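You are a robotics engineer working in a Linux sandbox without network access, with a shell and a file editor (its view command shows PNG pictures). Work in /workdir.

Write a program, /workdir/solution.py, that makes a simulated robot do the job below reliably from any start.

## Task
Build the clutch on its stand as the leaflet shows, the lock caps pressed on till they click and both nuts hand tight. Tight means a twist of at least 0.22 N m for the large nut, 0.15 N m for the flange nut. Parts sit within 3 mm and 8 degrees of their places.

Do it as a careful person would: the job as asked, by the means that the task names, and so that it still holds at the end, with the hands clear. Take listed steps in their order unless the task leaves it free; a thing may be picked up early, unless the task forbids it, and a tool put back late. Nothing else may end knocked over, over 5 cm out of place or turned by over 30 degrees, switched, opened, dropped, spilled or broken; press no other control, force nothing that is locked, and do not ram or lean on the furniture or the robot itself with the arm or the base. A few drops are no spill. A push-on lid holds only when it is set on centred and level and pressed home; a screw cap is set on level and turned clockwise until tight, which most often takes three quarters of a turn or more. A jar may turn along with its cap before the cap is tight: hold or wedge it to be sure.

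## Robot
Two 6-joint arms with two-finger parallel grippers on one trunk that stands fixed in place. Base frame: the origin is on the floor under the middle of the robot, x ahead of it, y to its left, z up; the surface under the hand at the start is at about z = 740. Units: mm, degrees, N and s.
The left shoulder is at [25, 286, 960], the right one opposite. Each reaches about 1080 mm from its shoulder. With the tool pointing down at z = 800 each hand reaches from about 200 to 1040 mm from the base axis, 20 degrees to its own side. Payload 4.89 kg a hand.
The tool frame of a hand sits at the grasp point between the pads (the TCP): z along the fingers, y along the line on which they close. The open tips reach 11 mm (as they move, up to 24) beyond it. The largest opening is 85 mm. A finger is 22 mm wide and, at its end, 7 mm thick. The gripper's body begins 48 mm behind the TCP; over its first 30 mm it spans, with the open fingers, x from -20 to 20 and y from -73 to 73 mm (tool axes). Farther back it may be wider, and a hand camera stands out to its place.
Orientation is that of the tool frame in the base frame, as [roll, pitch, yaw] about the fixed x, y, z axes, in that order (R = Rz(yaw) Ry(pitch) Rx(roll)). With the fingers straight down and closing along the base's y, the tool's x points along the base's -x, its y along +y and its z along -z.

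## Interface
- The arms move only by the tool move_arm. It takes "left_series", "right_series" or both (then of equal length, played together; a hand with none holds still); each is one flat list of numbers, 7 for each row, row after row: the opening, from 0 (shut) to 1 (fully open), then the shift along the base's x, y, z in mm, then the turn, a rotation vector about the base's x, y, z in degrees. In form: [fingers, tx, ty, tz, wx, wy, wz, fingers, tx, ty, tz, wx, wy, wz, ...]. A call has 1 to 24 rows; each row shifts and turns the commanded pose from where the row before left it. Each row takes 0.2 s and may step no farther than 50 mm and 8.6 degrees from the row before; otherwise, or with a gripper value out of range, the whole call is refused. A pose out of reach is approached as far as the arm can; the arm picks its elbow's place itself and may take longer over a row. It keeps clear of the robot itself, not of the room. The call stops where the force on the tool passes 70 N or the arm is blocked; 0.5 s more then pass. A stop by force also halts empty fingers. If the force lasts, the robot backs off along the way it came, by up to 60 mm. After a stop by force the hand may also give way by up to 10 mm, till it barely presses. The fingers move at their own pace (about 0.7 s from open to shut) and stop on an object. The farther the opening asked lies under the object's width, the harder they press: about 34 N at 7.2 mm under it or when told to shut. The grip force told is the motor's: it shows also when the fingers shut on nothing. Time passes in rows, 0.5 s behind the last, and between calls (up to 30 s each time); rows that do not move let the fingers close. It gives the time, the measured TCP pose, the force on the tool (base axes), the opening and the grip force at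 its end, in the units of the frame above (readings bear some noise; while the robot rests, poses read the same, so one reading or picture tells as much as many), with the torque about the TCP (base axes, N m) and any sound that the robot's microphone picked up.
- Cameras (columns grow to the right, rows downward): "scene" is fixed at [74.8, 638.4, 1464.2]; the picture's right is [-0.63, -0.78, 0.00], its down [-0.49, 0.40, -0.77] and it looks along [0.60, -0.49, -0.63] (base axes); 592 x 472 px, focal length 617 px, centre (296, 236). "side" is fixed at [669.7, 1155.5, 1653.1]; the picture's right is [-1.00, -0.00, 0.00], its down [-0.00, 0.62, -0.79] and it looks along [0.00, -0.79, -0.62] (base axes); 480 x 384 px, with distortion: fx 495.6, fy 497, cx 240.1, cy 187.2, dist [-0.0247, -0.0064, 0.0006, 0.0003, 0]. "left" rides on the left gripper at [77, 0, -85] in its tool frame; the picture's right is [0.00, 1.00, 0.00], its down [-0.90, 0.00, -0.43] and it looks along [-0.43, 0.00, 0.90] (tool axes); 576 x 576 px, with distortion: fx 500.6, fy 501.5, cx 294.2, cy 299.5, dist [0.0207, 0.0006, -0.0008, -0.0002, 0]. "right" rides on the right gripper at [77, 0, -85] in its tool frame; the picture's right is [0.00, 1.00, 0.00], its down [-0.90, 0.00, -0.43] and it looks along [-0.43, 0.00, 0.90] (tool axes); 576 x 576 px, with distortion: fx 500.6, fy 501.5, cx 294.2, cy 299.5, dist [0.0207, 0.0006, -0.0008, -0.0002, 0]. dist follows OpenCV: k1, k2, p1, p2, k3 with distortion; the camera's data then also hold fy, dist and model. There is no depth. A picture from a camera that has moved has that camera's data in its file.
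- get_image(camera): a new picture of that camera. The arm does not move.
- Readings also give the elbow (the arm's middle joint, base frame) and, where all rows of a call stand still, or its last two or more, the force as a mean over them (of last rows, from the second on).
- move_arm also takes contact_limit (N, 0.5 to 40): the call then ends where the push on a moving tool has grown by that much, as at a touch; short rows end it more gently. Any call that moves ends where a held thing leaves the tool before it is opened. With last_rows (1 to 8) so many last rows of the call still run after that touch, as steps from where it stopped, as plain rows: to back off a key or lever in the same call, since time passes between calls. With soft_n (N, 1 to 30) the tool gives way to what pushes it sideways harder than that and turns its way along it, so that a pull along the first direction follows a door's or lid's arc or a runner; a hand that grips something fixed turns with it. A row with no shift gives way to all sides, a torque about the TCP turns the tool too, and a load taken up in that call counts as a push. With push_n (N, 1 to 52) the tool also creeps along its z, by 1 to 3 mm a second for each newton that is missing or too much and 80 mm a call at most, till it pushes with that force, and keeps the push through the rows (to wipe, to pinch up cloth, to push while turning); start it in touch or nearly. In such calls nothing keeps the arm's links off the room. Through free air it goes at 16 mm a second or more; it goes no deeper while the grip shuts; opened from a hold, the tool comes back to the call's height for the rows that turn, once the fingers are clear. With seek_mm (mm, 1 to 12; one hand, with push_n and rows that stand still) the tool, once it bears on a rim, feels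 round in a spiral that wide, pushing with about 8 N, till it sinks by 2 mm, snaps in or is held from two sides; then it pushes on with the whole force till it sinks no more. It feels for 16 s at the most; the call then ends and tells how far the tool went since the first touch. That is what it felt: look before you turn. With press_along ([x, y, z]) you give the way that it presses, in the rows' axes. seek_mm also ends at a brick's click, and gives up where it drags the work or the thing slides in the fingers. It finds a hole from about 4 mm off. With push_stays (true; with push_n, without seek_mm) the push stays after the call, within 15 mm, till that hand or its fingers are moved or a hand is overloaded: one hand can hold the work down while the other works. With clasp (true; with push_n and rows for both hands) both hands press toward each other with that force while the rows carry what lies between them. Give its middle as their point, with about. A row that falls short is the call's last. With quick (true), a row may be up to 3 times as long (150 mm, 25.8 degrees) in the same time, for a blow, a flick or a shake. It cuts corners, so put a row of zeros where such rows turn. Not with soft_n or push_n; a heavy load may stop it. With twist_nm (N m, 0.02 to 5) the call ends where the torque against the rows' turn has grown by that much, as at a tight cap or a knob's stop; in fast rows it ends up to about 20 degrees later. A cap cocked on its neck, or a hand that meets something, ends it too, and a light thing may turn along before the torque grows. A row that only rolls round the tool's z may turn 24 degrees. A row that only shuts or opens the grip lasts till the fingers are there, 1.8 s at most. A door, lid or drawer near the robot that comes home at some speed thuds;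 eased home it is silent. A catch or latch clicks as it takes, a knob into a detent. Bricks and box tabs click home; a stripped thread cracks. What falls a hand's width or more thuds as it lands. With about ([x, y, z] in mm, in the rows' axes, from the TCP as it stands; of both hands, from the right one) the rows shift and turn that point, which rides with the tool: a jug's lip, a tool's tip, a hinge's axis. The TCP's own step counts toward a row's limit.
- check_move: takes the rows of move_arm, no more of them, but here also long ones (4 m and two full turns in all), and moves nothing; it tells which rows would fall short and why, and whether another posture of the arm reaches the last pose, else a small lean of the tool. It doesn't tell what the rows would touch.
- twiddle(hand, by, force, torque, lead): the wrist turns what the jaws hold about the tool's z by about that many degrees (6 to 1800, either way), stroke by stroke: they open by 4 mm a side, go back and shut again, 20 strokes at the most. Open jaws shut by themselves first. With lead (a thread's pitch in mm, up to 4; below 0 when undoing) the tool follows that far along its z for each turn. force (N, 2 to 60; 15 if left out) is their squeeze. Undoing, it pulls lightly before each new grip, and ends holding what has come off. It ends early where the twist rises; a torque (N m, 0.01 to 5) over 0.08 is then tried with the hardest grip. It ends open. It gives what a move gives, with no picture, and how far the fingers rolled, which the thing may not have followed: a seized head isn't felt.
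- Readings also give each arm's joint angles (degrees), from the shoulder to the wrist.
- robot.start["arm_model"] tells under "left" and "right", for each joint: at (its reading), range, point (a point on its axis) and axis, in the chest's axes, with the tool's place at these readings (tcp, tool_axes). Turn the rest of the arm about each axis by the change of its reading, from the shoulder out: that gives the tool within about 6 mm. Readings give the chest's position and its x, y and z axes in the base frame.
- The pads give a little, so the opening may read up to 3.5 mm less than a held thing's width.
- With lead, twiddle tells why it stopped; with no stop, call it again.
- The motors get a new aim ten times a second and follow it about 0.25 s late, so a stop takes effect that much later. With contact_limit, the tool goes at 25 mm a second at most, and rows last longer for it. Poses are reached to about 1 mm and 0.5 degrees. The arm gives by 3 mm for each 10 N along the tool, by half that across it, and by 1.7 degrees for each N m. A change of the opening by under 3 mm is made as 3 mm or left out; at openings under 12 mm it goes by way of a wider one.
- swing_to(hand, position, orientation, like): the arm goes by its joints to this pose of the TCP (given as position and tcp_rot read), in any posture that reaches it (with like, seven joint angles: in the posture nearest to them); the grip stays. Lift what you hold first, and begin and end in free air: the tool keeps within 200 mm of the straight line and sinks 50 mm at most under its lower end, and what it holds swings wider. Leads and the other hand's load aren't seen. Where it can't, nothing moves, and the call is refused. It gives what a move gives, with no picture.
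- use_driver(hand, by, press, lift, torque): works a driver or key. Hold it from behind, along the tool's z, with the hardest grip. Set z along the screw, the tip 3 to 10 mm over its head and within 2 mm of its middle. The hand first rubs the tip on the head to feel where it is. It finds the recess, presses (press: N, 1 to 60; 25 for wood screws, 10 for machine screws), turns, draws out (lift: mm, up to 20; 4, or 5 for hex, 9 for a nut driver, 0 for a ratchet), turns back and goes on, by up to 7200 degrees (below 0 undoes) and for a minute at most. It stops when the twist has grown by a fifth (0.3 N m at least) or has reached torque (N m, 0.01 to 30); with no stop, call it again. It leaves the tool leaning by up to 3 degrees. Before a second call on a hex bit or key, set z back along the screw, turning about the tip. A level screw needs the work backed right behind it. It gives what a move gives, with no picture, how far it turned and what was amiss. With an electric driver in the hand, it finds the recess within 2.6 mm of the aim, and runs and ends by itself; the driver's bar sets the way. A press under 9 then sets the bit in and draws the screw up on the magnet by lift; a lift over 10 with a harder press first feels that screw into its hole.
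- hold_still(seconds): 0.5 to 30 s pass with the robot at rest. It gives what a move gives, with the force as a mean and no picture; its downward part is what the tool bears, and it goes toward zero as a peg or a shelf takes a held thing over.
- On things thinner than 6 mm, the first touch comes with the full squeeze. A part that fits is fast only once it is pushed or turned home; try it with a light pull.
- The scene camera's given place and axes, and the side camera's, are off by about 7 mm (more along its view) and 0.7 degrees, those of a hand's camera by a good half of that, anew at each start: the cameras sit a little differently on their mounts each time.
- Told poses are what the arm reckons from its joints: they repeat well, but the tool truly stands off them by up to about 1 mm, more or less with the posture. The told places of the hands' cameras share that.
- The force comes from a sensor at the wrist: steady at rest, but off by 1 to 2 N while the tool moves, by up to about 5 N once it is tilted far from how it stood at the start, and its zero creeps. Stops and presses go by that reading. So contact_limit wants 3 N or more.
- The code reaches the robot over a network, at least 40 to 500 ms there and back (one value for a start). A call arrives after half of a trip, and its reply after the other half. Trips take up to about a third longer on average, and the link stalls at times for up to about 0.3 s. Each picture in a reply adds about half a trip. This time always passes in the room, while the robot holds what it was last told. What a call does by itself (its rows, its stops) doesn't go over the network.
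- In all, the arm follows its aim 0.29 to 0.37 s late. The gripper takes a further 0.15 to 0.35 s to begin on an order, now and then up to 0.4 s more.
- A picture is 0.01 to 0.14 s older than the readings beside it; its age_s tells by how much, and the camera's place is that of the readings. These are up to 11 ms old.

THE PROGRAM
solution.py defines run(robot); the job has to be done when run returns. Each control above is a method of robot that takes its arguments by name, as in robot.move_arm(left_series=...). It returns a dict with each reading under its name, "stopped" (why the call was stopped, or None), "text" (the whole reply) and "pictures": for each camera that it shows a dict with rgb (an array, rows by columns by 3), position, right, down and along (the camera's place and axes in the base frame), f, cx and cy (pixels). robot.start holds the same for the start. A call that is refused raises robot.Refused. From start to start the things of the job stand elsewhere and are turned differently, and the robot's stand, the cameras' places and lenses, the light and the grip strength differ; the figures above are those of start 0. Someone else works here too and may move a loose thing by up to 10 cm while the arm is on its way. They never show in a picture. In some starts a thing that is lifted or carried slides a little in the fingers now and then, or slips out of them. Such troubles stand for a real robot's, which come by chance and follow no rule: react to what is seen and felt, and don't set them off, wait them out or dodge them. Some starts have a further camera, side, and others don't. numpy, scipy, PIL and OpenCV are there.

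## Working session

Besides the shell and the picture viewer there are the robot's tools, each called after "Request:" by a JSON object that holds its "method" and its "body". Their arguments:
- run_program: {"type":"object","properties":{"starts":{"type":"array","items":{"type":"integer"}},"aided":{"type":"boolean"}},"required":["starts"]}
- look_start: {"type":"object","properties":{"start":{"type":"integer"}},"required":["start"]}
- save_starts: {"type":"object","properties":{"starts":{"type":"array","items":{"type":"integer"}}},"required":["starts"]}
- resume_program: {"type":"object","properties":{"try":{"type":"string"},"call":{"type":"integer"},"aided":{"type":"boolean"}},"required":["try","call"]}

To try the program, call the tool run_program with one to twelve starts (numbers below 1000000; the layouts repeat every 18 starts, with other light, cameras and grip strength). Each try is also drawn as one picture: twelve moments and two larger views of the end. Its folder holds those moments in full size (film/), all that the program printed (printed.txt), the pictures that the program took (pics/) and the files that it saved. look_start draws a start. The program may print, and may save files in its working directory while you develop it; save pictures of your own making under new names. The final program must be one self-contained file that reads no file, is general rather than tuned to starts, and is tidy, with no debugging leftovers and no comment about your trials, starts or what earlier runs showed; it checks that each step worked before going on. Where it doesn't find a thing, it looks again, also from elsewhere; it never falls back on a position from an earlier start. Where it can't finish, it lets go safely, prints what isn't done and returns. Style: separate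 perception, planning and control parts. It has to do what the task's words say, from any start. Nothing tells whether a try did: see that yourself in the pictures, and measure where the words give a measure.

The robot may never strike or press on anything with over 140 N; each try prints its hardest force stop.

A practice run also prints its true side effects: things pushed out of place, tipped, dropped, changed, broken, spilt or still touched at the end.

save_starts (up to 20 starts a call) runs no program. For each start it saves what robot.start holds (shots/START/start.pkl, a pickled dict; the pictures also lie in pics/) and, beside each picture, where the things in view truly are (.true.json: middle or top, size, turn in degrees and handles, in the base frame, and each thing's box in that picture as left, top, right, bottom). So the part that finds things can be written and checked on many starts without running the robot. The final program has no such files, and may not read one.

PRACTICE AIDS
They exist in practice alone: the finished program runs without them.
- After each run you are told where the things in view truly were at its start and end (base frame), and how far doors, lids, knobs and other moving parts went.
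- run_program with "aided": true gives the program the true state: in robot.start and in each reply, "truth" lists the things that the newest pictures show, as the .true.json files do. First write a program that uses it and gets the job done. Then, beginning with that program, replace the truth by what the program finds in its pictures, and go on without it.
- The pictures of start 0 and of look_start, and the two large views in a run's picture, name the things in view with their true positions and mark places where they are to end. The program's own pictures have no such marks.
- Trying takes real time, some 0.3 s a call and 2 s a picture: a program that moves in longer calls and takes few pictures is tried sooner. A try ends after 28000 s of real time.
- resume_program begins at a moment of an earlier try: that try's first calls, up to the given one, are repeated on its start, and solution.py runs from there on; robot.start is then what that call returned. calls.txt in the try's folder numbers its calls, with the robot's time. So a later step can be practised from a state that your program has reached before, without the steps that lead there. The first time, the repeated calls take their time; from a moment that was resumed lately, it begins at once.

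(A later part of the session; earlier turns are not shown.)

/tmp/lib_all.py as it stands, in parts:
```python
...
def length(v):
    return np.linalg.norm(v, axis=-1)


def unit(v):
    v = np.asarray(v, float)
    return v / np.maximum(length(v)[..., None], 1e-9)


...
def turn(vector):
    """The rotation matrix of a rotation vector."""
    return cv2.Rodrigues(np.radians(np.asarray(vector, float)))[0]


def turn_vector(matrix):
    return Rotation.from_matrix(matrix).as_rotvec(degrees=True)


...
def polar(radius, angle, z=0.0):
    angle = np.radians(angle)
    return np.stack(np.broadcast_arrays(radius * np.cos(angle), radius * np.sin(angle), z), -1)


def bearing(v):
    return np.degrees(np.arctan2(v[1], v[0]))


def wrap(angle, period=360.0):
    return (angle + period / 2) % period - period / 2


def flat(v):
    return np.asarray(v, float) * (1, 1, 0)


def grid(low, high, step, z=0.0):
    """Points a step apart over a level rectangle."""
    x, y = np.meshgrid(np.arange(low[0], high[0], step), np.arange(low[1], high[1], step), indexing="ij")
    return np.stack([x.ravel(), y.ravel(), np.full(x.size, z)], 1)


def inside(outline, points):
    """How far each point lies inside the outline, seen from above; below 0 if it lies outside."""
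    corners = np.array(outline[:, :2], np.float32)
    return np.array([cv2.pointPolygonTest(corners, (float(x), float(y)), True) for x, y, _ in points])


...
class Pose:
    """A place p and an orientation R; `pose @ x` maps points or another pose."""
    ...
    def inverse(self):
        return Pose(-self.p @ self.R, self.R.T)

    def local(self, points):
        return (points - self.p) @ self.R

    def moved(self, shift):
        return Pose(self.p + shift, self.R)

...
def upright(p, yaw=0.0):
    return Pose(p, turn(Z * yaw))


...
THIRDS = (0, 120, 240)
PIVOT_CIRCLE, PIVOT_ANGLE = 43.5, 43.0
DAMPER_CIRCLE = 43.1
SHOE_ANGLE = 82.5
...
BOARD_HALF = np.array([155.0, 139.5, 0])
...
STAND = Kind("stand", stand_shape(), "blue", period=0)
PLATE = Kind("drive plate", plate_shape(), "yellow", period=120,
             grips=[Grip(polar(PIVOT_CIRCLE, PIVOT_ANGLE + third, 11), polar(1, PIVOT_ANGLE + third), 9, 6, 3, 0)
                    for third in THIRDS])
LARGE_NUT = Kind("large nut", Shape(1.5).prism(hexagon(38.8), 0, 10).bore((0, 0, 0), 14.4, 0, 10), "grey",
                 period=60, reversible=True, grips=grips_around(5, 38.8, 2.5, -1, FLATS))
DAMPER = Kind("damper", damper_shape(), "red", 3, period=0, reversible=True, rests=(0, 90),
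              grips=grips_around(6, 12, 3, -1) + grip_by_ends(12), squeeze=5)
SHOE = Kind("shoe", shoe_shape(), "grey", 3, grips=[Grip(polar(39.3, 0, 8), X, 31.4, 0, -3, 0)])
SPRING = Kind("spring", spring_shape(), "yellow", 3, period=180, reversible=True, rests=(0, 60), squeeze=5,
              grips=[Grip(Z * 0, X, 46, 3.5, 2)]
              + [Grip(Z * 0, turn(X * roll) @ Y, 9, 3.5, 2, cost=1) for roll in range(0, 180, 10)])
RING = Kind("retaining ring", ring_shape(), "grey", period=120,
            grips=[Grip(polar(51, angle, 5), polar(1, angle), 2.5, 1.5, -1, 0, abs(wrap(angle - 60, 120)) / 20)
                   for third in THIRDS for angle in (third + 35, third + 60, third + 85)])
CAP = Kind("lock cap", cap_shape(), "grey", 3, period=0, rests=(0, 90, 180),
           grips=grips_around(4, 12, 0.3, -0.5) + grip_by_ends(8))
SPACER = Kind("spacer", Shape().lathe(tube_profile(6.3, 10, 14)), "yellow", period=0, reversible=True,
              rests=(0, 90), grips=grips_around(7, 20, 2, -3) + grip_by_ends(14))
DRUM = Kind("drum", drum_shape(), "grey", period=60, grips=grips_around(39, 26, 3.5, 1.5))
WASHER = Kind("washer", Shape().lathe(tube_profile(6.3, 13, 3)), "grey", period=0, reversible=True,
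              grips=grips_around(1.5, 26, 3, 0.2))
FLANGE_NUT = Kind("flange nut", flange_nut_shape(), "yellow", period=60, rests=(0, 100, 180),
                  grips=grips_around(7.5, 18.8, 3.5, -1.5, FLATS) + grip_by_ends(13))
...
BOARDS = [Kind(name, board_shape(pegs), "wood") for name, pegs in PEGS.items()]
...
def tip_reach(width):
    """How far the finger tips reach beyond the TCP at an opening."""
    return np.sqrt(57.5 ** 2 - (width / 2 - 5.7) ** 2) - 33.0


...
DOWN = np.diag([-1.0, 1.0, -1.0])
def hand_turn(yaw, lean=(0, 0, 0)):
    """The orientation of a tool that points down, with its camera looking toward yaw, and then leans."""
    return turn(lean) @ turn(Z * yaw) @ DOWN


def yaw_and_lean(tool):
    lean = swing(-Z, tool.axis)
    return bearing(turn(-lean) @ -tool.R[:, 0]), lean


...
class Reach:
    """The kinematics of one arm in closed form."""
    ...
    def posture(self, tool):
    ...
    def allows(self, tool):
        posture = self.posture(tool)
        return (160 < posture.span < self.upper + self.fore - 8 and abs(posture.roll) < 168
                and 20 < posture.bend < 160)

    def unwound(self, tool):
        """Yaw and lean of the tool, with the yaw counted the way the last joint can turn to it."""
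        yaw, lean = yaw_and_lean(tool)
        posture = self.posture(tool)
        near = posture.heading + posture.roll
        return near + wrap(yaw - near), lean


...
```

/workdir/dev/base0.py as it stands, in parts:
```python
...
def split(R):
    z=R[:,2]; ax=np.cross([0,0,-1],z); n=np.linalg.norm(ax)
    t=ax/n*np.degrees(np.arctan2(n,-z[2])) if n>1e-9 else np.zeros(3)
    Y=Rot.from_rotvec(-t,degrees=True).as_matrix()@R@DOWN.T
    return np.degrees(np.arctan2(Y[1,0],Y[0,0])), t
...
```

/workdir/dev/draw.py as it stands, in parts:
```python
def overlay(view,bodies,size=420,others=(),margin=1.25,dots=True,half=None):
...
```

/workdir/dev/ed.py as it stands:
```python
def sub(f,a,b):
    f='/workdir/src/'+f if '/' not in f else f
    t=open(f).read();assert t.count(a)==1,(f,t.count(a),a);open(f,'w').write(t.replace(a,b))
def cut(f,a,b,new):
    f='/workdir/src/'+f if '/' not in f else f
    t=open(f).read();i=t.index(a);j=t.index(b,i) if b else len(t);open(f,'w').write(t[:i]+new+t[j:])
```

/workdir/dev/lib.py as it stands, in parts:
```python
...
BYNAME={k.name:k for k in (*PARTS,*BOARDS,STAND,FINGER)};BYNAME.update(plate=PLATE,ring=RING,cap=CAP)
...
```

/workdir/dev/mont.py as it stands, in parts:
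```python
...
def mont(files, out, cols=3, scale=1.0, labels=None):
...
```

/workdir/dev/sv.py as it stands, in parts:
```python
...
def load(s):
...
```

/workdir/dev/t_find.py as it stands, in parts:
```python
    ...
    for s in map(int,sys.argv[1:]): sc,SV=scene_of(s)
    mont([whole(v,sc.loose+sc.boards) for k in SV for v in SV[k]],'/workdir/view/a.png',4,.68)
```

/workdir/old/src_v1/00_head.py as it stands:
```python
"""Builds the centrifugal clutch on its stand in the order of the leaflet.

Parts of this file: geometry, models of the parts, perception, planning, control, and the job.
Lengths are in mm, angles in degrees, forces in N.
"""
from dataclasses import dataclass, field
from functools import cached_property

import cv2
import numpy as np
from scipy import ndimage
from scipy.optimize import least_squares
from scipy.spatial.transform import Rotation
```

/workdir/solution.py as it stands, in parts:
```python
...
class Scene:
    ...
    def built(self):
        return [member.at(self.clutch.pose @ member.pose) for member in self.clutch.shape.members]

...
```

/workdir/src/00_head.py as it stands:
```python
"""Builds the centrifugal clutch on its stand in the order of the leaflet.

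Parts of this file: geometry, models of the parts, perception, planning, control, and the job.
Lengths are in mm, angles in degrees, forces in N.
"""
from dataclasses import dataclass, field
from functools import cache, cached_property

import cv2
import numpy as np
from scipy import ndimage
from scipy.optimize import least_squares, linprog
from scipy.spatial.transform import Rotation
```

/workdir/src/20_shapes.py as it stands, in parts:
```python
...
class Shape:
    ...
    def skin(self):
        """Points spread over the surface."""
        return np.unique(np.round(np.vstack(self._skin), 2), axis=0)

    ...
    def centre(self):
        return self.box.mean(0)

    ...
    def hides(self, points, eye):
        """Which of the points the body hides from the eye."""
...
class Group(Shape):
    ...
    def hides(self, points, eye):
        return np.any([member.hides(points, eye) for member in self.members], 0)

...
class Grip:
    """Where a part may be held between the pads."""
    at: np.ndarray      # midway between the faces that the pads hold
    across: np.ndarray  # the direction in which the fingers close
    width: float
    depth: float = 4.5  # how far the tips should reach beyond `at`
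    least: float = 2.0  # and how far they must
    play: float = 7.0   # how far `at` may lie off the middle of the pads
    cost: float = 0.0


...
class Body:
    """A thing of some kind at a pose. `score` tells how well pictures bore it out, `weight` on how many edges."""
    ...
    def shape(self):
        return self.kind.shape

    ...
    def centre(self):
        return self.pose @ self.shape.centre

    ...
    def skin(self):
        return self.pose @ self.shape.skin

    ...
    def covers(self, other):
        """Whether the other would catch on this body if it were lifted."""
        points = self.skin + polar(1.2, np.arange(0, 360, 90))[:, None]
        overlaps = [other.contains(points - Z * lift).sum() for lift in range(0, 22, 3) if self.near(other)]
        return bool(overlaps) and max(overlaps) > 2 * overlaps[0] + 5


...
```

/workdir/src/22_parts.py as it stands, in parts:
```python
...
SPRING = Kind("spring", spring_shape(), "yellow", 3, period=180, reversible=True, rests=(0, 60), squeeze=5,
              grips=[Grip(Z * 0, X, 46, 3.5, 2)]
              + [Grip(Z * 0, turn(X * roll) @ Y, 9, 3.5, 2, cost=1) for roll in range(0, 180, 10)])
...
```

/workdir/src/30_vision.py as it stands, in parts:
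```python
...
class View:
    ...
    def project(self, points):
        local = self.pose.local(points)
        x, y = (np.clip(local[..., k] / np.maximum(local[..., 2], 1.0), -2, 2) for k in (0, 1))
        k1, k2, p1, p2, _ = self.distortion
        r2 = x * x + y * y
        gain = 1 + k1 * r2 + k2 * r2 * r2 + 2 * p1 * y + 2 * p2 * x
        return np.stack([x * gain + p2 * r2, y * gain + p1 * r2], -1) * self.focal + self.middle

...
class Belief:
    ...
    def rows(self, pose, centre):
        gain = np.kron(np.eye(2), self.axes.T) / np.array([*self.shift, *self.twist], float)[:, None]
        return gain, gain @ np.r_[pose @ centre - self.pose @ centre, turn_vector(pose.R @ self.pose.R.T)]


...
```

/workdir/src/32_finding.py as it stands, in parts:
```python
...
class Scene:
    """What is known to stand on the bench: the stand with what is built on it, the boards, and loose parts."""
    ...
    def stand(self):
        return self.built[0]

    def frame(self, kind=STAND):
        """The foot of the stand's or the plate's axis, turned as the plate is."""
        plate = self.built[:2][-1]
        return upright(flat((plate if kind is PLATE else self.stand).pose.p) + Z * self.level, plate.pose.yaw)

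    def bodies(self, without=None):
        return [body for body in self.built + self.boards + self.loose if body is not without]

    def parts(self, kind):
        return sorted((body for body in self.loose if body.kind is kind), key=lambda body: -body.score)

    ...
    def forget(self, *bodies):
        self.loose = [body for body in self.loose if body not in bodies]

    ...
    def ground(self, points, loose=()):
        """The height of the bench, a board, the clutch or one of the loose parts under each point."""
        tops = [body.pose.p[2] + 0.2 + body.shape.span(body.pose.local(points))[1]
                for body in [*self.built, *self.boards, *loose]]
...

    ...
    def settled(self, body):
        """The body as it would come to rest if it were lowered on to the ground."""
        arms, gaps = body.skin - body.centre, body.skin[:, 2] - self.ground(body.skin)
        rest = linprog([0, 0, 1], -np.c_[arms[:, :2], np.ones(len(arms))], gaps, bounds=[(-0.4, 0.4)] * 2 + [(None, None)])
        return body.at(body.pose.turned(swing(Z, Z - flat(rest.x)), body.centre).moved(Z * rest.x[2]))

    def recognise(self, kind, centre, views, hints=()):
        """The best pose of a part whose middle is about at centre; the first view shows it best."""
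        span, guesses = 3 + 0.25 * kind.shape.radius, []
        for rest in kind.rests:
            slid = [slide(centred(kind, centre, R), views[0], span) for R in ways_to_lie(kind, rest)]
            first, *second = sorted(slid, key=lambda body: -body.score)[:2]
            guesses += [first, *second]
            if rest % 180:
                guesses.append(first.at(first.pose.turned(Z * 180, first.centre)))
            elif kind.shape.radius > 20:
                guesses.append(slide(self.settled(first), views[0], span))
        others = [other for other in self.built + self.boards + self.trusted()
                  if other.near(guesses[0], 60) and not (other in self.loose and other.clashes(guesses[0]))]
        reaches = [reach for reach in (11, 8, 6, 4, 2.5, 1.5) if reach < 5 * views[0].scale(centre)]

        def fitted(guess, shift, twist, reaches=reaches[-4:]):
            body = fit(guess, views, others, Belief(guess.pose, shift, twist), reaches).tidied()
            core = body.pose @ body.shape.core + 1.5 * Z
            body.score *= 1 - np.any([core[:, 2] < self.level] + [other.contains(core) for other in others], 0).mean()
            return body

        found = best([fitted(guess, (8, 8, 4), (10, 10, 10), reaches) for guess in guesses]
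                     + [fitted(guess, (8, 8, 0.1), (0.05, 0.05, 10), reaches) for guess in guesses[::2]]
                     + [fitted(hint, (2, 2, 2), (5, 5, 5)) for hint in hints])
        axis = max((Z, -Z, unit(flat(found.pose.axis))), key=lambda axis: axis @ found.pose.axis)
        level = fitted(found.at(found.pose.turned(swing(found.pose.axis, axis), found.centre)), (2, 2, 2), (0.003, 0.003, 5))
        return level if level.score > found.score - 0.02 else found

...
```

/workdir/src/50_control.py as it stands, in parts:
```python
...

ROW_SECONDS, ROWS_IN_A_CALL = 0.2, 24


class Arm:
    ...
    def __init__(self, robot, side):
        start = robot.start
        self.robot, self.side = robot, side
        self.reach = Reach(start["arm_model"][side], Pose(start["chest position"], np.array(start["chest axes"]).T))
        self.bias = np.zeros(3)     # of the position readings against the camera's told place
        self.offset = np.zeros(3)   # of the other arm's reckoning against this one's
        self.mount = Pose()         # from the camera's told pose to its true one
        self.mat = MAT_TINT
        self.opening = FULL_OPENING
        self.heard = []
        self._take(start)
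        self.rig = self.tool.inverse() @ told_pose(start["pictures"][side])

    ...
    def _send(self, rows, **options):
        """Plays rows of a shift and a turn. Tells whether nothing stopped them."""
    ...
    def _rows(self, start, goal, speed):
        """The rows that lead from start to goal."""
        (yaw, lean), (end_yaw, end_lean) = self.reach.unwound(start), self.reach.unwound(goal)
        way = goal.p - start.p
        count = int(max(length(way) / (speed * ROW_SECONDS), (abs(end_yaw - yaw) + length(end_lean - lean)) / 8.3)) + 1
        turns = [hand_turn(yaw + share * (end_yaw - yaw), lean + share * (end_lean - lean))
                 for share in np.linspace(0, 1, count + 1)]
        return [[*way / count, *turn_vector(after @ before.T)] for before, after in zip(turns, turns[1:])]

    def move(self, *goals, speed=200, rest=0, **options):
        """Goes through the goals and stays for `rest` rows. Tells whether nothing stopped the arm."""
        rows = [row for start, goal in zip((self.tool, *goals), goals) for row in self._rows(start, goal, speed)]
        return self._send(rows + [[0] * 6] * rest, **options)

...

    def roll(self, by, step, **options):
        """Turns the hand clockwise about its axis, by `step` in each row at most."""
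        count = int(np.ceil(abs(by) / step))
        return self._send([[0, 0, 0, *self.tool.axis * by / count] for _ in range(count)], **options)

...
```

```bash
cd /workdir/dev; python3 - <<'E'
from ed import *
f='32_finding.py'
sub(f,"            elif kind.shape.radius > 20:\n","            else:\n")
sub(f,"bounds=[(-0.4, 0.4)]","bounds=[(-0.5, 0.5)]")
sub(f,"for guess in guesses[::2]]","for guess in firsts]")
sub(f,"span, guesses = 3 + 0.25 * kind.shape.radius, []","span, firsts, guesses = 3 + 0.25 * kind.shape.radius, [], []")
sub(f,"            guesses += [first, *second]\n","            firsts.append(first)\n            guesses += [first, *second]\n")
f='50_control.py'
sub(f,"ROW_SECONDS, ROWS_IN_A_CALL = 0.2, 24\n","ROW_SECONDS, ROWS_IN_A_CALL = 0.2, 24\nFINEST_STEPS = np.array([[1.0], [0.5]])     # of a shift and of a turn, in the levelled axes of the scene camera\n")
sub(f,"        self.bias = np.zeros(3) ","        self.step_axes = turn(Z * bearing(start[\"pictures\"][\"scene\"][\"along\"]))\n        self.bias = np.zeros(3) ")
cut(f,"        return self._send(rows + [[0]","    def roll",'''        if rows:
            total = np.sum(rows, 0).reshape(2, 3) @ self.step_axes
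            rows[-1] += ((np.round(total / FINEST_STEPS) * FINEST_STEPS - total) @ self.step_axes.T).ravel()
        return self._send(rows + [np.zeros(6)] * rest, **options)

    def shift(self, way, **options):
        return self.move(self.tool.moved(way), **options)

''')
sub(f,"[[*way / count, *turn_vector(after @ before.T)] for","[np.r_[way / count, turn_vector(after @ before.T)] for")
sub(f,"/ 8.3)) + 1","/ 8.1)) + 1")
sub(f,"[[0, 0, 0, *self.tool.axis * by / count] for _ in range(count)]","[np.r_[0, 0, 0, self.tool.axis * by / count]] * count")
E
cat > ../src/24_steps.py <<'E'
# ======================================================================================
# Models: the steps of the leaflet
# ======================================================================================

@dataclass(eq=False)
class Step:
    """A part and its seat. Heights count from that seat."""
    kind: Kind
    host: Kind                  # the seat is given from the foot of this one's axis
    seat: Pose
    lead: float                 # the height at which the part meets its pin or shaft
    slack: float                # the height from which it may be let go
    thread: float = 0.0         # the height from which it is screwed down
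    torque: float = 0.0         # in N m, to which it is tightened
    press: np.ndarray = None    # where the part may be pressed home
    click: bool = False         # whether it has to be
    rolls: tuple = (0,)         # turns about its x with which it may go on

    def misfit(self, part, seat):
        """How far any point of the part is from its place."""
        yaw, period = part.pose.yaw - seat.yaw, part.kind.period
        if self.host is PLATE and period:
            yaw -= wrap(yaw, period)
        return length(part.skin - seat @ upright((0, 0, 0), yaw) @ part.shape.skin).max()


STEPS = [
    Step(PLATE, STAND, Pose(Z * 34.2), 59.5, 8),
    Step(LARGE_NUT, STAND, Pose(Z * 37.3), 56.5, 11.5, thread=8.3, torque=0.33),
    *(Step(DAMPER, PLATE, Pose(polar(DAMPER_CIRCLE, third, 37.3)), 11.5, 6, press=Z * 12) for third in THIRDS),
    *(Step(SHOE, PLATE, upright(Z * 37.4, SHOE_ANGLE + third), 25.2, 11, press=polar(43, 0, 16)) for third in THIRDS),
    *(Step(SPRING, PLATE, upright(polar(25.4, SHOE_ANGLE + 60 + third, 58.7), SHOE_ANGLE + 150 + third), 5.5, 3,
           rolls=(0, -10, 10)) for third in THIRDS),
    Step(RING, PLATE, upright(Z * 54.2, PIVOT_ANGLE), 8.3, 4.5),
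    *(Step(CAP, PLATE, Pose(polar(PIVOT_CIRCLE, PIVOT_ANGLE + third, 56.5)), 6.0, 5.1, press=Z * 8, click=True)
      for third in THIRDS),
    Step(SPACER, STAND, Pose(Z * 47.5), 46, 25),
    Step(DRUM, STAND, upright(Z * 35.7, 30), 28, 6),
    Step(WASHER, STAND, Pose(Z * 80.8), 12.7, 6),
    Step(FLANGE_NUT, STAND, Pose(Z * 84.0), 9.5, 10.5, thread=8.0, torque=0.24),
]
E
cat > ../src/42_planner.py <<'E'
# ======================================================================================
# Planning: where to put the hand to look, to take hold, to seat a part and to set it down
# ======================================================================================

PAD_HALF, PAD_HEIGHT, TIP_THICKNESS = 11.0, 38.0, 6.6
# How far a finger stands out behind its pad, and from which height over its tip.
FINGER_PROFILE = np.array([(6.6, 0), (6.7, 4.5), (12.5, 5), (12.6, 30), (14.5, 38), (21.6, 43), (30, 48), (34, 55)]).T
# How much wider than the part the fingers open, how far they keep from other things, and the cost of that.
CLEARANCES = ((10, 2.5, 0), (6, 1.5, 2), (4, 0.6, 5))
RELEASE_GAP = 4.0
LOOK_HEIGHT, TRAVEL_HEIGHT = 130.0, 165.0   # of the TCP over the bench, at least


def intrusion(points, tool, width, gap, margin):
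    """How far the hand must draw back to clear the points while it opens from width to width + gap."""
    x, y, z = tool.local(points).T
    aside, radius = abs(x) - margin, np.hypot(x, y) - margin
    rise = np.interp(abs(y) - (width + gap) / 2 - margin, *FINGER_PROFILE, right=np.inf)
    rise = np.maximum(rise, np.where((aside > PAD_HALF) | (abs(y) < width / 2 - 0.1), PAD_HEIGHT, 0))
    fingers = np.where(abs(y) < min(6.5, width / 2 - 0.1), -46, tip_reach(width) - rise)
    camera = (abs(x - 50) < 52 + margin) & (abs(y) < 25 + margin)
    trunk = np.where(camera, -70, np.where(radius < 38, -78, np.where(radius < 52, -150, -np.inf)))
    return np.max(np.maximum(np.where(aside < 20, fingers, -np.inf), trunk + margin) - z, initial=-100.0)


def headroom(points, tool, width, gap, margin):
    """How far over the pose a hand that comes straight down must stop to clear the points."""
    for height in (60, 45, 30, 20, 10, 0):
        depth = intrusion(points, tool.moved(Z * height), width, gap, margin)
        if depth > 0:
            return height + depth
    return depth


@dataclass
class Grasp:
    part: Body
    tool: Pose
    width: float
    gap: float
    spare: float    # how much less deep would do
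    cost: float

    @property
    def held(self):
        """The part in the tool frame."""
        return self.part.at(self.tool.inverse() @ self.part.pose)


class Planner:
    """Chooses poses for one arm among the things of the scene."""

    def __init__(self, reach, scene):
        self.reach, self.scene = reach, scene

    def strain(self, tool):
        """The cost of a pose. It grows where hand or arm stand out beyond the boards, since the room there is unknown."""
        if not self.reach.allows(tool):
            return np.inf
        posture, (yaw, _) = self.reach.posture(tool), self.reach.unwound(tool)
        cost = abs(posture.roll) / 150
        if self.scene and len(self.scene.boards) == len(BOARDS):
            middles = np.array([board.pose.p for board in self.scene.boards])
            (_, right, _), (far, left, _) = middles.min(0) - BOARD_HALF, middles.max(0) + BOARD_HALF
            x, y, z = np.vstack([tool @ (80, 0, -85), tool @ (0, 0, -85) - polar(80, np.clip(yaw, -90, 90)), posture.joints]).T
            beside = np.maximum(y - left, right - y)
            cost += max(0, x[0] - far, beside[0]) / 40 + max(0, beside.max() - 112) / 2 + max(0, x[2:].max() - far - 60) / 20
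            cost += max(0, self.scene.level + 100 - z[2:].min()) / 2
        return cost

    def vantages(self, camera, point, distance, count):
        """Up to two poses from which the camera sees the point, from well apart."""
        heading = self.reach.posture(Pose(point, DOWN)).heading
        around = point + polar(4, np.arange(0, 360, 45), 3)
        screens = [body for body in self.scene.bodies() if 12 < length(body.centre - point) < body.shape.radius + 50]
        options = []
        for yaw in range(-100, 101, 20):
            for lean in [0 * X, *polar(12, heading + np.arange(0, 360, 90)), *polar(25, heading - np.array([0, 90, 180]))]:
                tool = self.viewing(camera, point, distance, hand_turn(heading + yaw, lean))
                eye = tool @ camera
                hidden = np.mean(np.any([body.hides(around, eye.p) for body in screens], 0))
                cost = self.strain(tool) + length(lean) / 25 + max(0, 155 - eye.tilt) / 15 + 3 * hidden
                options += [(cost, tool, eye.axis)] if np.isfinite(cost) else []
        sets = [chosen for chosen in combinations(options, count)
                if count == 1 or chosen[0][2] @ chosen[1][2] < np.cos(np.radians(38))]
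        return [tool for _, tool, _ in min(sets, key=lambda chosen: sum(cost for cost, _, _ in chosen), default=[])]

    def viewing(self, camera, point, distance, R):
        """The tool's pose with the camera aimed at the point, from at least that far."""
        sight = R @ camera.axis
        tool = Pose(point - R @ camera.p - sight * distance, R)
        return tool.moved(sight * max(0, self.scene.level + LOOK_HEIGHT - tool.p[2]) / sight[2])

    def obstacles(self, point, without=None, radius=140):
        """Points on the bench and on the things that a hand near the point may meet."""
        bench = grid(point - 70, point + 70, 4.0, self.scene.level)
        points = np.vstack([bench] + [body.skin for body in self.scene.bodies(without)])
        away = length(flat(points - point))
        return points[(away < radius) & (points[:, 2] - point[2] > 0.25 * away - 25)]

    def grasps(self, part):
        """The ways to take hold of the part, best first."""
        points, found = self.obstacles(part.centre, part, 140 + part.shape.radius), []
        for grip in part.kind.grips:
            at = part.pose @ grip.at
            own = part.skin[abs((part.shape.skin - grip.at) @ grip.across) > grip.width / 2 + 1.5]
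            for R in self.approaches(part, grip):
                slant = 1 - (R[:, 2] @ part.pose.axis) ** 2
                depth, least = grip.depth + (4.5 - grip.depth) * slant, grip.least + (2 - grip.least) * slant
                deepest = Pose(at, R) @ Pose(Z * (depth - tip_reach(grip.width)))
                cost = grip.cost + self.strain(deepest) + (180 - deepest.tilt) / 20
                for aside in (0, -4, 4, -7, 7, -10, 10) if np.isfinite(cost) else ():
                    tool = deepest @ Pose(X * aside)
                    for gap, margin, risk in CLEARANCES if abs(aside) <= grip.play * (1 + slant) else ():
                        short = max(0, intrusion(points, tool, grip.width, gap, margin) + 0.8,
                                    intrusion(own, tool, grip.width, gap, 0) + 0.8)
                        if short <= depth - least:
                            found.append((margin, Grasp(part, tool @ Pose(-Z * short), grip.width, gap, depth - least - short,
                                                        cost + risk + abs(aside) / 5 + 0.6 * short)))
                        if short == 0:
                            break
        for margin, grasp in sorted(found, key=lambda option: option[1].cost):
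            ends = (grasp.tool, grasp.tool @ Pose(-Z * STANDOFF))
            if all(self.reach.allows(self.lifted(end)) and headroom(points, end, grasp.width, grasp.gap, margin) <= 0
                   for end in ends):
                yield grasp

    @staticmethod
    def approaches(part, grip):
        """Orientations of the hand, from above, with which the fingers close the way the grip asks."""
        for across in (part.pose.R @ grip.across, -part.pose.R @ grip.across):
            down = unit(across * across[2] - Z)
            R = np.stack([np.cross(across, down), across, down], 1)
            square = wrap(bearing((part.pose.axis @ R)[::-2]), 180)
            for pitch in [square] + [p for p in (0, -10, 10, -20, 20, -30, 30) if abs(p - square) > 3]:
                if (R @ turn(Y * pitch))[2, 2] < -0.8:
                    yield R @ turn(Y * pitch)

    def lifted(self, tool, height=TRAVEL_HEIGHT):
        return tool.moved(Z * max(0, self.scene.level + height - tool.p[2]))

    def to_seat(self, grasps, step):
        """The best of the grasps with which the part can go on, and how it is then turned against its seat."""
        seat = self.scene.frame(step.host) @ step.seat
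        points, lowest, choice = self.obstacles(seat @ step.kind.shape.centre), np.inf, None
        spins = range(0, 360, 15 if step.kind is PLATE or step.thread else step.kind.period or 15)
        for grasp in grasps:
            held = grasp.held.pose
            slant = min(held.tilt, 180 - held.tilt)
            if grasp.cost + slant / 8 >= lowest or slant > 33 or step.thread and slant + length(held.p[:2]) > 0.5:
                continue
            for spin, roll in product(spins, step.rolls):
                twist = Pose(R=turn(Z * spin) @ turn(X * roll))
                tool = seat @ twist @ held.inverse()
                cost = grasp.cost + slant / 8 + abs(roll) / 20 + (self.strain(tool) if tool.tilt > 140 else np.inf)
                if step.thread:
                    cost += (160 - self.reach.posture(tool).roll) / 60
                if cost < lowest and self.reach.allows(self.lifted(tool)):
                    room = headroom(points, tool, grasp.width, RELEASE_GAP, 1.2)
                    cost += 2 * max(0, room) / step.slack
                    if room < step.slack - 0.3 and cost < lowest:
                        lowest, choice = cost, (grasp, twist)
        return choice

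    @staticmethod
    def righting(held, width):
        """The cost and the pitch of the hand that best stand a held part up, and the TCP's height for it."""
        corners = np.array([(-PAD_HALF, 0, tip_reach(width)), (PAD_HALF, 0, tip_reach(width))])
        options = []
        for pitch in range(-33, 67, 3):
            R = hand_turn(0, Y * pitch)
            part, tips = (held.skin @ R[2]).min(), (corners @ R[2]).min() - 0.5
            tilt = Pose(R=R @ held.pose.R).tilt
            tilt = min(tilt, 180 - tilt) if held.kind.reversible else tilt
            options.append((tilt / 8 + max(0, part - tips) / 1.5 + abs(pitch) / 100, pitch, -min(part, tips)))
        return min(options)

    def free_spots(self, near, radius, without=None):
        """Places on level ground with nothing within the radius, nearest first."""
        area, cell = self.scene.area, 2.0
        points = grid(area.min(0), area.max(0), cell)
        points = points.reshape(len(np.unique(points[:, 0])), -1, 3)
        points[..., 2] = heights = self.scene.ground(points)
        size = int(2 * radius / cell)
        level = ndimage.maximum_filter(heights, size) - ndimage.minimum_filter(heights, size) < 1
        spots = points[::8, ::8][(level & (heights < self.scene.level + 12))[::8, ::8]]
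        for body in self.scene.loose:
            if body is not without:
                spots = spots[length(flat(spots - body.centre)) > radius + body.shape.radius + 10]
        spots = spots[inside(area, spots) > radius + 10]
        return spots[np.argsort(length(spots - near))]

    def to_set_down(self, held, width, near, without=None):
        """The pose in which the hand sets a held part down on a free spot, as upright as it can."""
        _, pitch, height = self.righting(held, width)
        lowest, choice = np.inf, None
        for spot in self.free_spots(near, held.shape.radius + 14, without):
            points = self.obstacles(spot, without, 350)
            points = points[points[:, 2] > spot[2] + 1]
            for yaw in range(-165, 166, 15):
                R = turn(Z * yaw) @ hand_turn(0, Y * pitch)
                tool = Pose(spot - flat(R @ held.centre) + Z * height, R)
                cost = self.strain(tool) + length(spot - near) / 100
                if cost < lowest and self.reach.allows(self.lifted(tool)) and self.arm_is_clear(tool) \
                        and headroom(points, tool, width, 10, 8) < -3:
                    lowest, choice = cost, tool
        return choice

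    def arm_is_clear(self, tool):
        joints = self.reach.posture(tool).joints
        return all(length(body.skin[:, None] - joints).min() > 85 for body in self.scene.built[:1] + self.scene.loose)
E
python3 - <<'E'
from ed import *
sub('00_head.py','from functools import cache, cached_property\n','from functools import cache, cached_property\nfrom itertools import combinations, product\n')
sub('42_planner.py','RELEASE_GAP = 4.0\n','RELEASE_GAP = 4.0\nSTANDOFF = 35.0     # how far before a grasp the hand stops for a last look\n')
E
cat > t_plan.py <<'E'
from lib import *
def setup(s):
    d=pickle.load(open(f'/workdir/data/scene{s}.pkl','rb'));sc=Scene(Body(STAND,Pose(d['stand'])))
    sc.boards=[Body(BYNAME[n],Pose(p,R)) for n,p,R in d['boards'].values()];sc.loose=[Body(BYNAME[n],Pose(p,R),x) for n,p,R,x in d['loose']]
    sc.loose=[b.at(b.pose.moved(Z*np.clip((sc.ground(b.centre[None])[0]-b.skin[:,2]).max(),0,1))) for b in sc.loose]
    st=pickle.load(open(f'/workdir/shots/{s}/start.pkl','rb'))
    return sc,{k:Planner(Reach(st['arm_model'][k],Pose(st['chest position'],np.array(st['chest axes']).T)),sc) for k in('left','right')}
if __name__=='__main__':
  for s in map(int,sys.argv[1:]):
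    sc,P=setup(s);out=[];T=time.time()
    for step in STEPS:
        ps=sc.parts(step.kind);t0=time.time()
        if ps:
            b=ps[0];pl=P['left' if b.centre[1]>sc.stand.pose.p[1] else 'right'];G=list(pl.grasps(b));c=pl.to_seat(G,step);n=b.kind.name.split()[-1][:4]
            if c:
                g,tw=c
                if g.cost>2.5 or time.time()-t0>4 or len(sys.argv)==2: out.append('%s c%.1f lean%d gap%d x%.0f w%d %.0fs'%(n,g.cost,180-g.tool.tilt,g.gap,g.held.centre[0],g.width,time.time()-t0))
            elif G:
                g=min(G,key=lambda g:g.cost+pl.righting(g.held,g.width)[0]);r=pl.righting(g.held,g.width);t=pl.to_set_down(g.held,g.width,b.centre,b)
                out.append('%s t%d RIGHT c%.1f lean%d pitch%d -> %s %.0fs'%(n,b.pose.tilt,g.cost,180-g.tool.tilt,r[1],t and 't%d yaw%d'%((t@g.held.pose).tilt,yaw_and_lean(t)[0]),time.time()-t0))
            else: out.append('%s t%d NONE'%(n,b.pose.tilt))
            cov=[o.kind.name for o in sc.loose if o is not b and o.covers(b)]
            if cov: out.append(n+' under '+str(cov))
            sc.forget(b)
        sc.built.append(Body(step.kind,sc.frame(step.host)@step.seat))
    print(s,'%.0fs'%(time.time()-T),'; '.join(out),flush=True)
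E
export OMP_NUM_THREADS=1 OPENBLAS_NUM_THREADS=1; python3 t_plan.py 0
```

```text
0 47s plat c0.1 lean0 gap10 x-0 w9 0s; nut c0.2 lean0 gap10 x0 w38 3s; damp c0.0 lean0 gap10 x0 w12 4s; damp c1.0 lean10 gap10 x0 w12 4s; damp c1.3 lean0 gap10 x4 w12 2s; shoe c0.2 lean0 gap10 x1 w31 0s; shoe c0.3 lean0 gap10 x-1 w31 0s; shoe c0.7 lean7 gap10 x-0 w31 0s; spri t56 NONE; spri c5.3 lean11 gap6 x4 w9 1s; spri c0.6 lean0 gap10 x0 w46 1s; ring c0.5 lean7 gap10 x-0 w2 1s; cap c0.0 lean0 gap10 x0 w12 4s; cap c0.8 lean0 gap10 x4 w12 1s; cap c0.0 lean0 gap10 x-0 w12 6s; spac c0.0 lean0 gap10 x0 w20 14s; drum c0.0 lean0 gap10 x-0 w26 2s; wash c0.0 lean0 gap10 x-0 w26 1s; nut c0.4 lean0 gap10 x-0 w18 1s
```

```bash
cd /workdir/dev; python3 - <<'E'
from ed import *
f='42_planner.py'
cut(f,"    def grasps(self, part):","    @staticmethod\n    def approaches",'''    def grasps(self, part):
        """The ways to take hold of the part, best first."""
        points, found = self.obstacles(part.centre, part, 125 + part.shape.radius), []
        for grip in part.kind.grips:
            at = part.pose @ grip.at
            own = part.skin[abs((part.shape.skin - grip.at) @ grip.across) > grip.width / 2 + 1.5]
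            for R in self.approaches(part, grip):
                slant = 1 - (R[:, 2] @ part.pose.axis) ** 2
                depth, least = grip.depth + (4.5 - grip.depth) * slant, grip.least + (2 - grip.least) * slant
                deepest = Pose(at, R) @ Pose(Z * (depth - tip_reach(grip.width)))
                cost = grip.cost + self.strain(deepest) + (180 - deepest.tilt) / 20
                if np.isinf(cost) or not self.reach.allows(self.lifted(deepest)):
                    continue
                close = points[depths(points, deepest, grip.width, 10, 13) > -1]
                for aside in (a for a in (0, -4, 4, -7, 7, -10, 10) if abs(a) <= grip.play * (1 + slant)):
                    tool = deepest @ Pose(X * aside)
                    for gap, margin, risk in CLEARANCES:
                        short = max(0, intrusion(close, tool, grip.width, gap, margin) + 0.8,
                                    intrusion(own, tool, grip.width, gap, 0) + 0.8)
                        if short <= depth - least:
                            found.append(Grasp(part, tool @ Pose(-Z * short), grip.width, gap, depth - least - short,
                                               cost + risk + abs(aside) / 5 + 0.6 * short))
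                        if short == 0:
                            break
        return sorted(found, key=lambda grasp: grasp.cost)

    def open_above(self, grasp):
        """Whether the hand can come straight down to the start of a grasp, and go straight up from its end."""
        points = self.obstacles(grasp.tool.p, grasp.part, 200)
        return all(headroom(points, tool, grasp.width, grasp.gap, 0.6) <= 0
                   for tool in (grasp.tool, grasp.tool @ Pose(-Z * STANDOFF)))

''')
cut(f,"def intrusion(","    x, y, z = tool.local",'''def depths(points, tool, width, gap, margin):
    """How far the hand must draw back to clear each point while it opens from width to width + gap."""
''')
sub(f,"    return np.max(np.maximum(np.where(aside < 20, fingers, -np.inf), trunk + margin) - z, initial=-100.0)\n",
'''    return np.maximum(np.where(aside < 20, fingers, -np.inf), trunk + margin) - z


def intrusion(points, tool, width, gap, margin):
    return depths(points, tool, width, gap, margin).max(initial=-100.0)
''')
sub(f,"if room < step.slack - 0.3 and cost < lowest:","if room < step.slack - 0.3 and cost < lowest and self.open_above(grasp):")
sub(f,"if grasp.cost + slant / 8 >= lowest or","if grasp.cost + slant / 8 >= lowest - 1 or")
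E
export OMP_NUM_THREADS=1 OPENBLAS_NUM_THREADS=1; python3 t_find.py 17; (python3 t_plan.py 0 1 2 3 4 5 6 7 8 > /tmp/a.txt 2>&1 & python3 t_plan.py 9 10 11 12 13 14 15 16 17 > /tmp/b.txt 2>&1; wait); cat /tmp/a.txt /tmp/b.txt | sed 's/  */ /g'
```

```text
17 17    5+23s drum 0.60, plat 0.56, shoe 0.45 t11, spri 0.54, nut 0.60 t43, cap 0.55 t89
0 9s spri t56 NONE; spri c5.3 lean11 gap6 x4 w9 0s
1 15s damp c3.5 lean0 gap6 x-7 w12 0s; spri t0 NONE; spri c3.5 lean9 gap10 x-7 w9 1s; spri c4.5 lean0 gap6 x7 w46 0s; cap t89 RIGHT c1.5 lean0 pitch66 -> t23 yaw90 7s
2 9s spri c8.7 lean30 gap4 x-7 w46 1s; spri t0 NONE
3 7s 
4 11s shoe c9.1 lean0 gap10 x-1 w31 0s
5 19s spri c9.3 lean15 gap4 x-7 w9 0s; cap t179 RIGHT c1.9 lean10 pitch66 -> t103 yaw-29 10s
6 9s nut under ['washer']
7 8s spri c3.0 lean10 gap10 x7 w46 0s
8 13s spri c3.6 lean0 gap6 x7 w46 1s; cap t82 RIGHT c1.7 lean0 pitch66 -> t16 yaw-59 6s
9 21s spri c4.1 lean14 gap10 x-4 w9 1s; spri c2.9 lean0 gap6 x-4 w46 0s; cap t85 RIGHT c5.2 lean0 pitch66 -> t19 yaw44 7s; cap t91 RIGHT c4.0 lean1 pitch0 -> t90 yaw0 7s
10 16s shoe c10.7 lean5 gap10 x-1 w31 0s; spri t57 RIGHT c5.7 lean2 pitch0 -> t60 yaw-14 3s; cap t89 RIGHT c1.4 lean0 pitch66 -> t23 yaw0 6s
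11 13s damp t89 RIGHT c7.1 lean0 pitch66 -> t155 yaw59 5s; spri t14 NONE; spri c3.9 lean13 gap10 x4 w9 1s
12 15s spri t0 NONE; spri c7.7 lean10 gap4 x-0 w9 0s; cap t89 RIGHT c3.4 lean19 pitch66 -> t3 yaw0 8s
13 14s shoe c3.2 lean10 gap10 x-1 w31 0s; spri c2.9 lean0 gap6 x-4 w46 0s; cap t180 RIGHT c1.3 lean10 pitch66 -> t104 yaw105 6s
14 9s 
15 10s spri c2.9 lean15 gap10 x0 w9 1s; spri t89 RIGHT c3.7 lean20 pitch66 -> t3 yaw0 4s; cap c3.0 lean22 gap10 x7 w12 1s
16 13s damp c4.0 lean19 gap10 x0 w12 0s; damp c3.9 lean0 gap6 x7 w12 0s; spri t7 NONE; cap t89 RIGHT c1.5 lean0 pitch66 -> t23 yaw-14 6s
17 25s shoe c8.0 lean7 gap10 x-1 w31 0s; spri t7 RIGHT c8.2 lean0 pitch-6 -> t1 yaw-15 4s; cap t89 RIGHT c1.2 lean0 pitch-33 -> t56 yaw0 8s; nut t43 RIGHT c2.4 lean23 pitch30 -> t0 yaw0 7s
```

```bash
cd /workdir/dev; export OMP_NUM_THREADS=1 OPENBLAS_NUM_THREADS=1; python3 - <<'E'
from t_plan import *
from sv import load
ims=[]
for s in (0,1,2,5,10,11,12,16,17):
    sc,P=setup(s);D=load(s);vs,sp=D['right']
    for v in vs: v.pose=v.pose.moved(D['left'][1]-sp)
    sc.forget(*sc.parts(DAMPER),*sc.parts(SHOE))
    for b in sc.parts(SPRING):
        G=P['right'].grasps(b)
        if not G or G[0].cost>5.5:
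            v=min([v for v in vs if v.e['name']=='survey'],key=lambda v:length(v.project(b.centre)-(290,220)))
            im=overlay(v,[b],330,margin=1.8);cv2.putText(im,'%d %s'%(s,G and round(G[0].cost,1)),(40,20),0,.6,(255,255,255),2);ims.append(im)
mont(ims,'/workdir/view/a.png',4,1)
E
```

```text
(no output)
```

View /workdir/view/a.png

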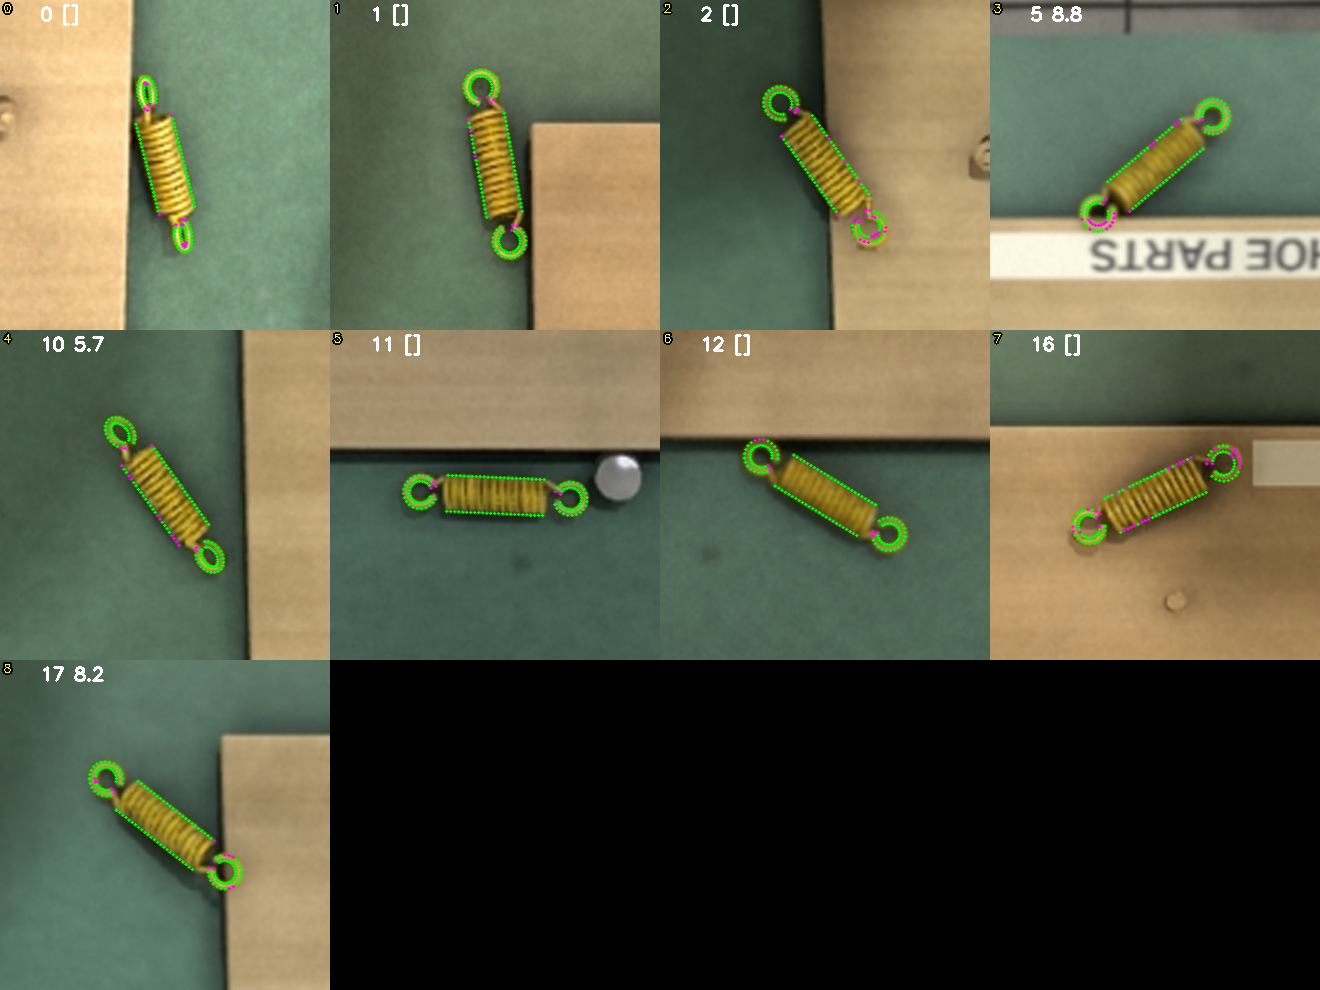

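```bash
cd /workdir/dev; python3 - <<'E'
from ed import *
cut('22_parts.py',"              grips=[Grip(Z * 0, X, 46","RING = ",'''              grips=[Grip(Z * 0, Y, 9, 3.5, 2, 15, cost=1)]
              + [Grip(Z * 0, polar(1, skew), 8.4 + polar(37.6, skew)[0], 3.5, 2, 9.1 - polar(18.8, abs(skew))[1], abs(skew) / 8)
                 for skew in range(-24, 25, 4)])
''')
f='20_shapes.py'
sub(f,"play: float = 7.0 ","play: float = 8.0 ")
f='42_planner.py'
cut(f,"    def obstacles(self","    def open_above",'''    def obstacles(self, point, without=None, radius=140, firm=False):
        """Points on what a hand near the point may meet. The eyes of a loose spring are not firm: they dip."""
        skins = [body.skin[abs(body.shape.skin[:, 0]) < 13] if firm and body.kind is SPRING and body in self.scene.loose
                 else body.skin for body in self.scene.bodies(without)]
        points = np.vstack([grid(point - 70, point + 70, 4.0, self.scene.level), *skins])
        away = length(flat(points - point))
        return points[(away < radius) & (points[:, 2] - point[2] > 0.25 * away - 25)]

    def grasps(self, part):
        """The ways to take hold of the part, best first."""
        foot = part.skin[part.skin[:, 2] < part.skin[:, 2].min() + 0.3]
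        sunk = np.clip(np.median(self.scene.ground(foot) - foot[:, 2]), 0, 2)
        every, firm = (self.obstacles(part.centre, part, 125 + part.shape.radius, firm) - Z * sunk for firm in (False, True))
        frame, found = part.pose, []
        if part.kind is SPRING:
            frame = frame @ Pose(R=turn(-X * bearing(frame.R[2, :0:-1])))
        for grip in part.kind.grips:
            at, across = frame @ grip.at, frame.R @ grip.across
            own = part.skin[abs((part.skin - at) @ across) > grip.width / 2 + 1.5]
            for R in self.approaches(across, part.pose.axis):
                slant = 1 - (R[:, 2] @ frame.axis) ** 2
                depth, least, play = (upright + (lying - upright) * slant for upright, lying in (
                    (grip.depth, 4.5), (grip.least, 2), (grip.play, max(grip.play, 11.5))))
                deepest = Pose(at, R) @ Pose(Z * (depth - tip_reach(grip.width)))
                cost = grip.cost + self.strain(deepest) + (180 - deepest.tilt) / 20
                if np.isfinite(cost) and self.reach.allows(self.lifted(deepest)):
                    found += self.fitted_in(Grasp(part, deepest, grip.width, 0, depth - least, cost), play, every, firm, own)
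        for grasp in found:
            grasp.cost += 4 * sum(length(grasp.tool @ (X * 10) - tool @ (X * 10)) < 1.2 for tool in self.failed)
        return sorted(found, key=lambda grasp: grasp.cost)

    @staticmethod
    def fitted_in(ideal, play, every, firm, own):
        """Variants of a grasp that clear the obstacles: shifted along the pads, less deep, less wide open."""
        every, firm = (points[depths(points, ideal.tool, ideal.width, 10, play + 3) > -1] for points in (every, firm))
        for aside in sorted(np.arange(-(play // 1.5), play // 1.5 + 1) * 1.5, key=abs):
            tool = ideal.tool @ Pose(X * aside)
            for (gap, margin, risk), points in zip(CLEARANCES, (every, every, firm)):
                short = max(0, intrusion(points, tool, ideal.width, gap, margin) + 0.8,
                            intrusion(own, tool, ideal.width, gap, 0) + 0.8)
                if short <= ideal.spare:
                    yield Grasp(ideal.part, tool @ Pose(-Z * short), ideal.width, gap, ideal.spare - short,
                                ideal.cost + risk + abs(aside) / 5 + 0.6 * short)
                if short == 0:
                    break

''')
sub(f,"self.reach, self.scene = reach, scene\n","self.reach, self.scene = reach, scene\n        self.failed = []    # poses in which a grasp came to nothing\n")
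sub(f,"self.obstacles(grasp.tool.p, grasp.part, 200)\n","self.obstacles(grasp.tool.p, grasp.part, 200, firm=True) - 2 * Z\n")
sub(f,"        for spot in self.free_spots(near, held.shape.radius + 14, without):\n","        for spot in self.free_spots(near, held.shape.radius + 14, without):\n            if length(spot - near) / 100 > lowest - 0.5:\n                break\n")
sub('/workdir/dev/t_plan.py',"    sc.loose=[b.at(b.pose.moved(Z*np.clip((sc.ground(b.centre[None])[0]-b.skin[:,2]).max(),0,1))) for b in sc.loose]\n","")
E
export OMP_NUM_THREADS=1 OPENBLAS_NUM_THREADS=1; (python3 t_plan.py 0 1 2 5 9 > /tmp/a.txt 2>&1 & python3 t_plan.py 10 11 12 16 17 > /tmp/b.txt 2>&1; wait); cat /tmp/a.txt /tmp/b.txt | sed 's/  */ /g'
```

```text
Traceback (most recent call last):
 File "/workdir/dev/t_plan.py", line 13, in <module>
 b=ps[0];pl=P['left' if b.centre[1]>sc.stand.pose.p[1] else 'right'];G=list(pl.grasps(b));c=pl.to_seat(G,step);n=b.kind.name.split()[-1][:4]
 ~~~~~~~~~^^^
 File "/tmp/lib_all.py", line 1319, in grasps
 for R in self.approaches(across, part.pose.axis):
 ~~~~~~~~~~~~~~~^^^^^^^^^^^^^^^^^^^^^^^^
 File "/tmp/lib_all.py", line 1355, in approaches
 for across in (part.pose.R @ grip.across, -part.pose.R @ grip.across):
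 ^^^^^^^^^
AttributeError: 'numpy.ndarray' object has no attribute 'pose'
Traceback (most recent call last):
 File "/workdir/dev/t_plan.py", line 13, in <module>
 b=ps[0];pl=P['left' if b.centre[1]>sc.stand.pose.p[1] else 'right'];G=list(pl.grasps(b));c=pl.to_seat(G,step);n=b.kind.name.split()[-1][:4]
 ~~~~~~~~~^^^
 File "/tmp/lib_all.py", line 1319, in grasps
 for R in self.approaches(across, part.pose.axis):
 ~~~~~~~~~~~~~~~^^^^^^^^^^^^^^^^^^^^^^^^
 File "/tmp/lib_all.py", line 1355, in approaches
 for across in (part.pose.R @ grip.across, -part.pose.R @ grip.across):
 ^^^^^^^^^
AttributeError: 'numpy.ndarray' object has no attribute 'pose'
```

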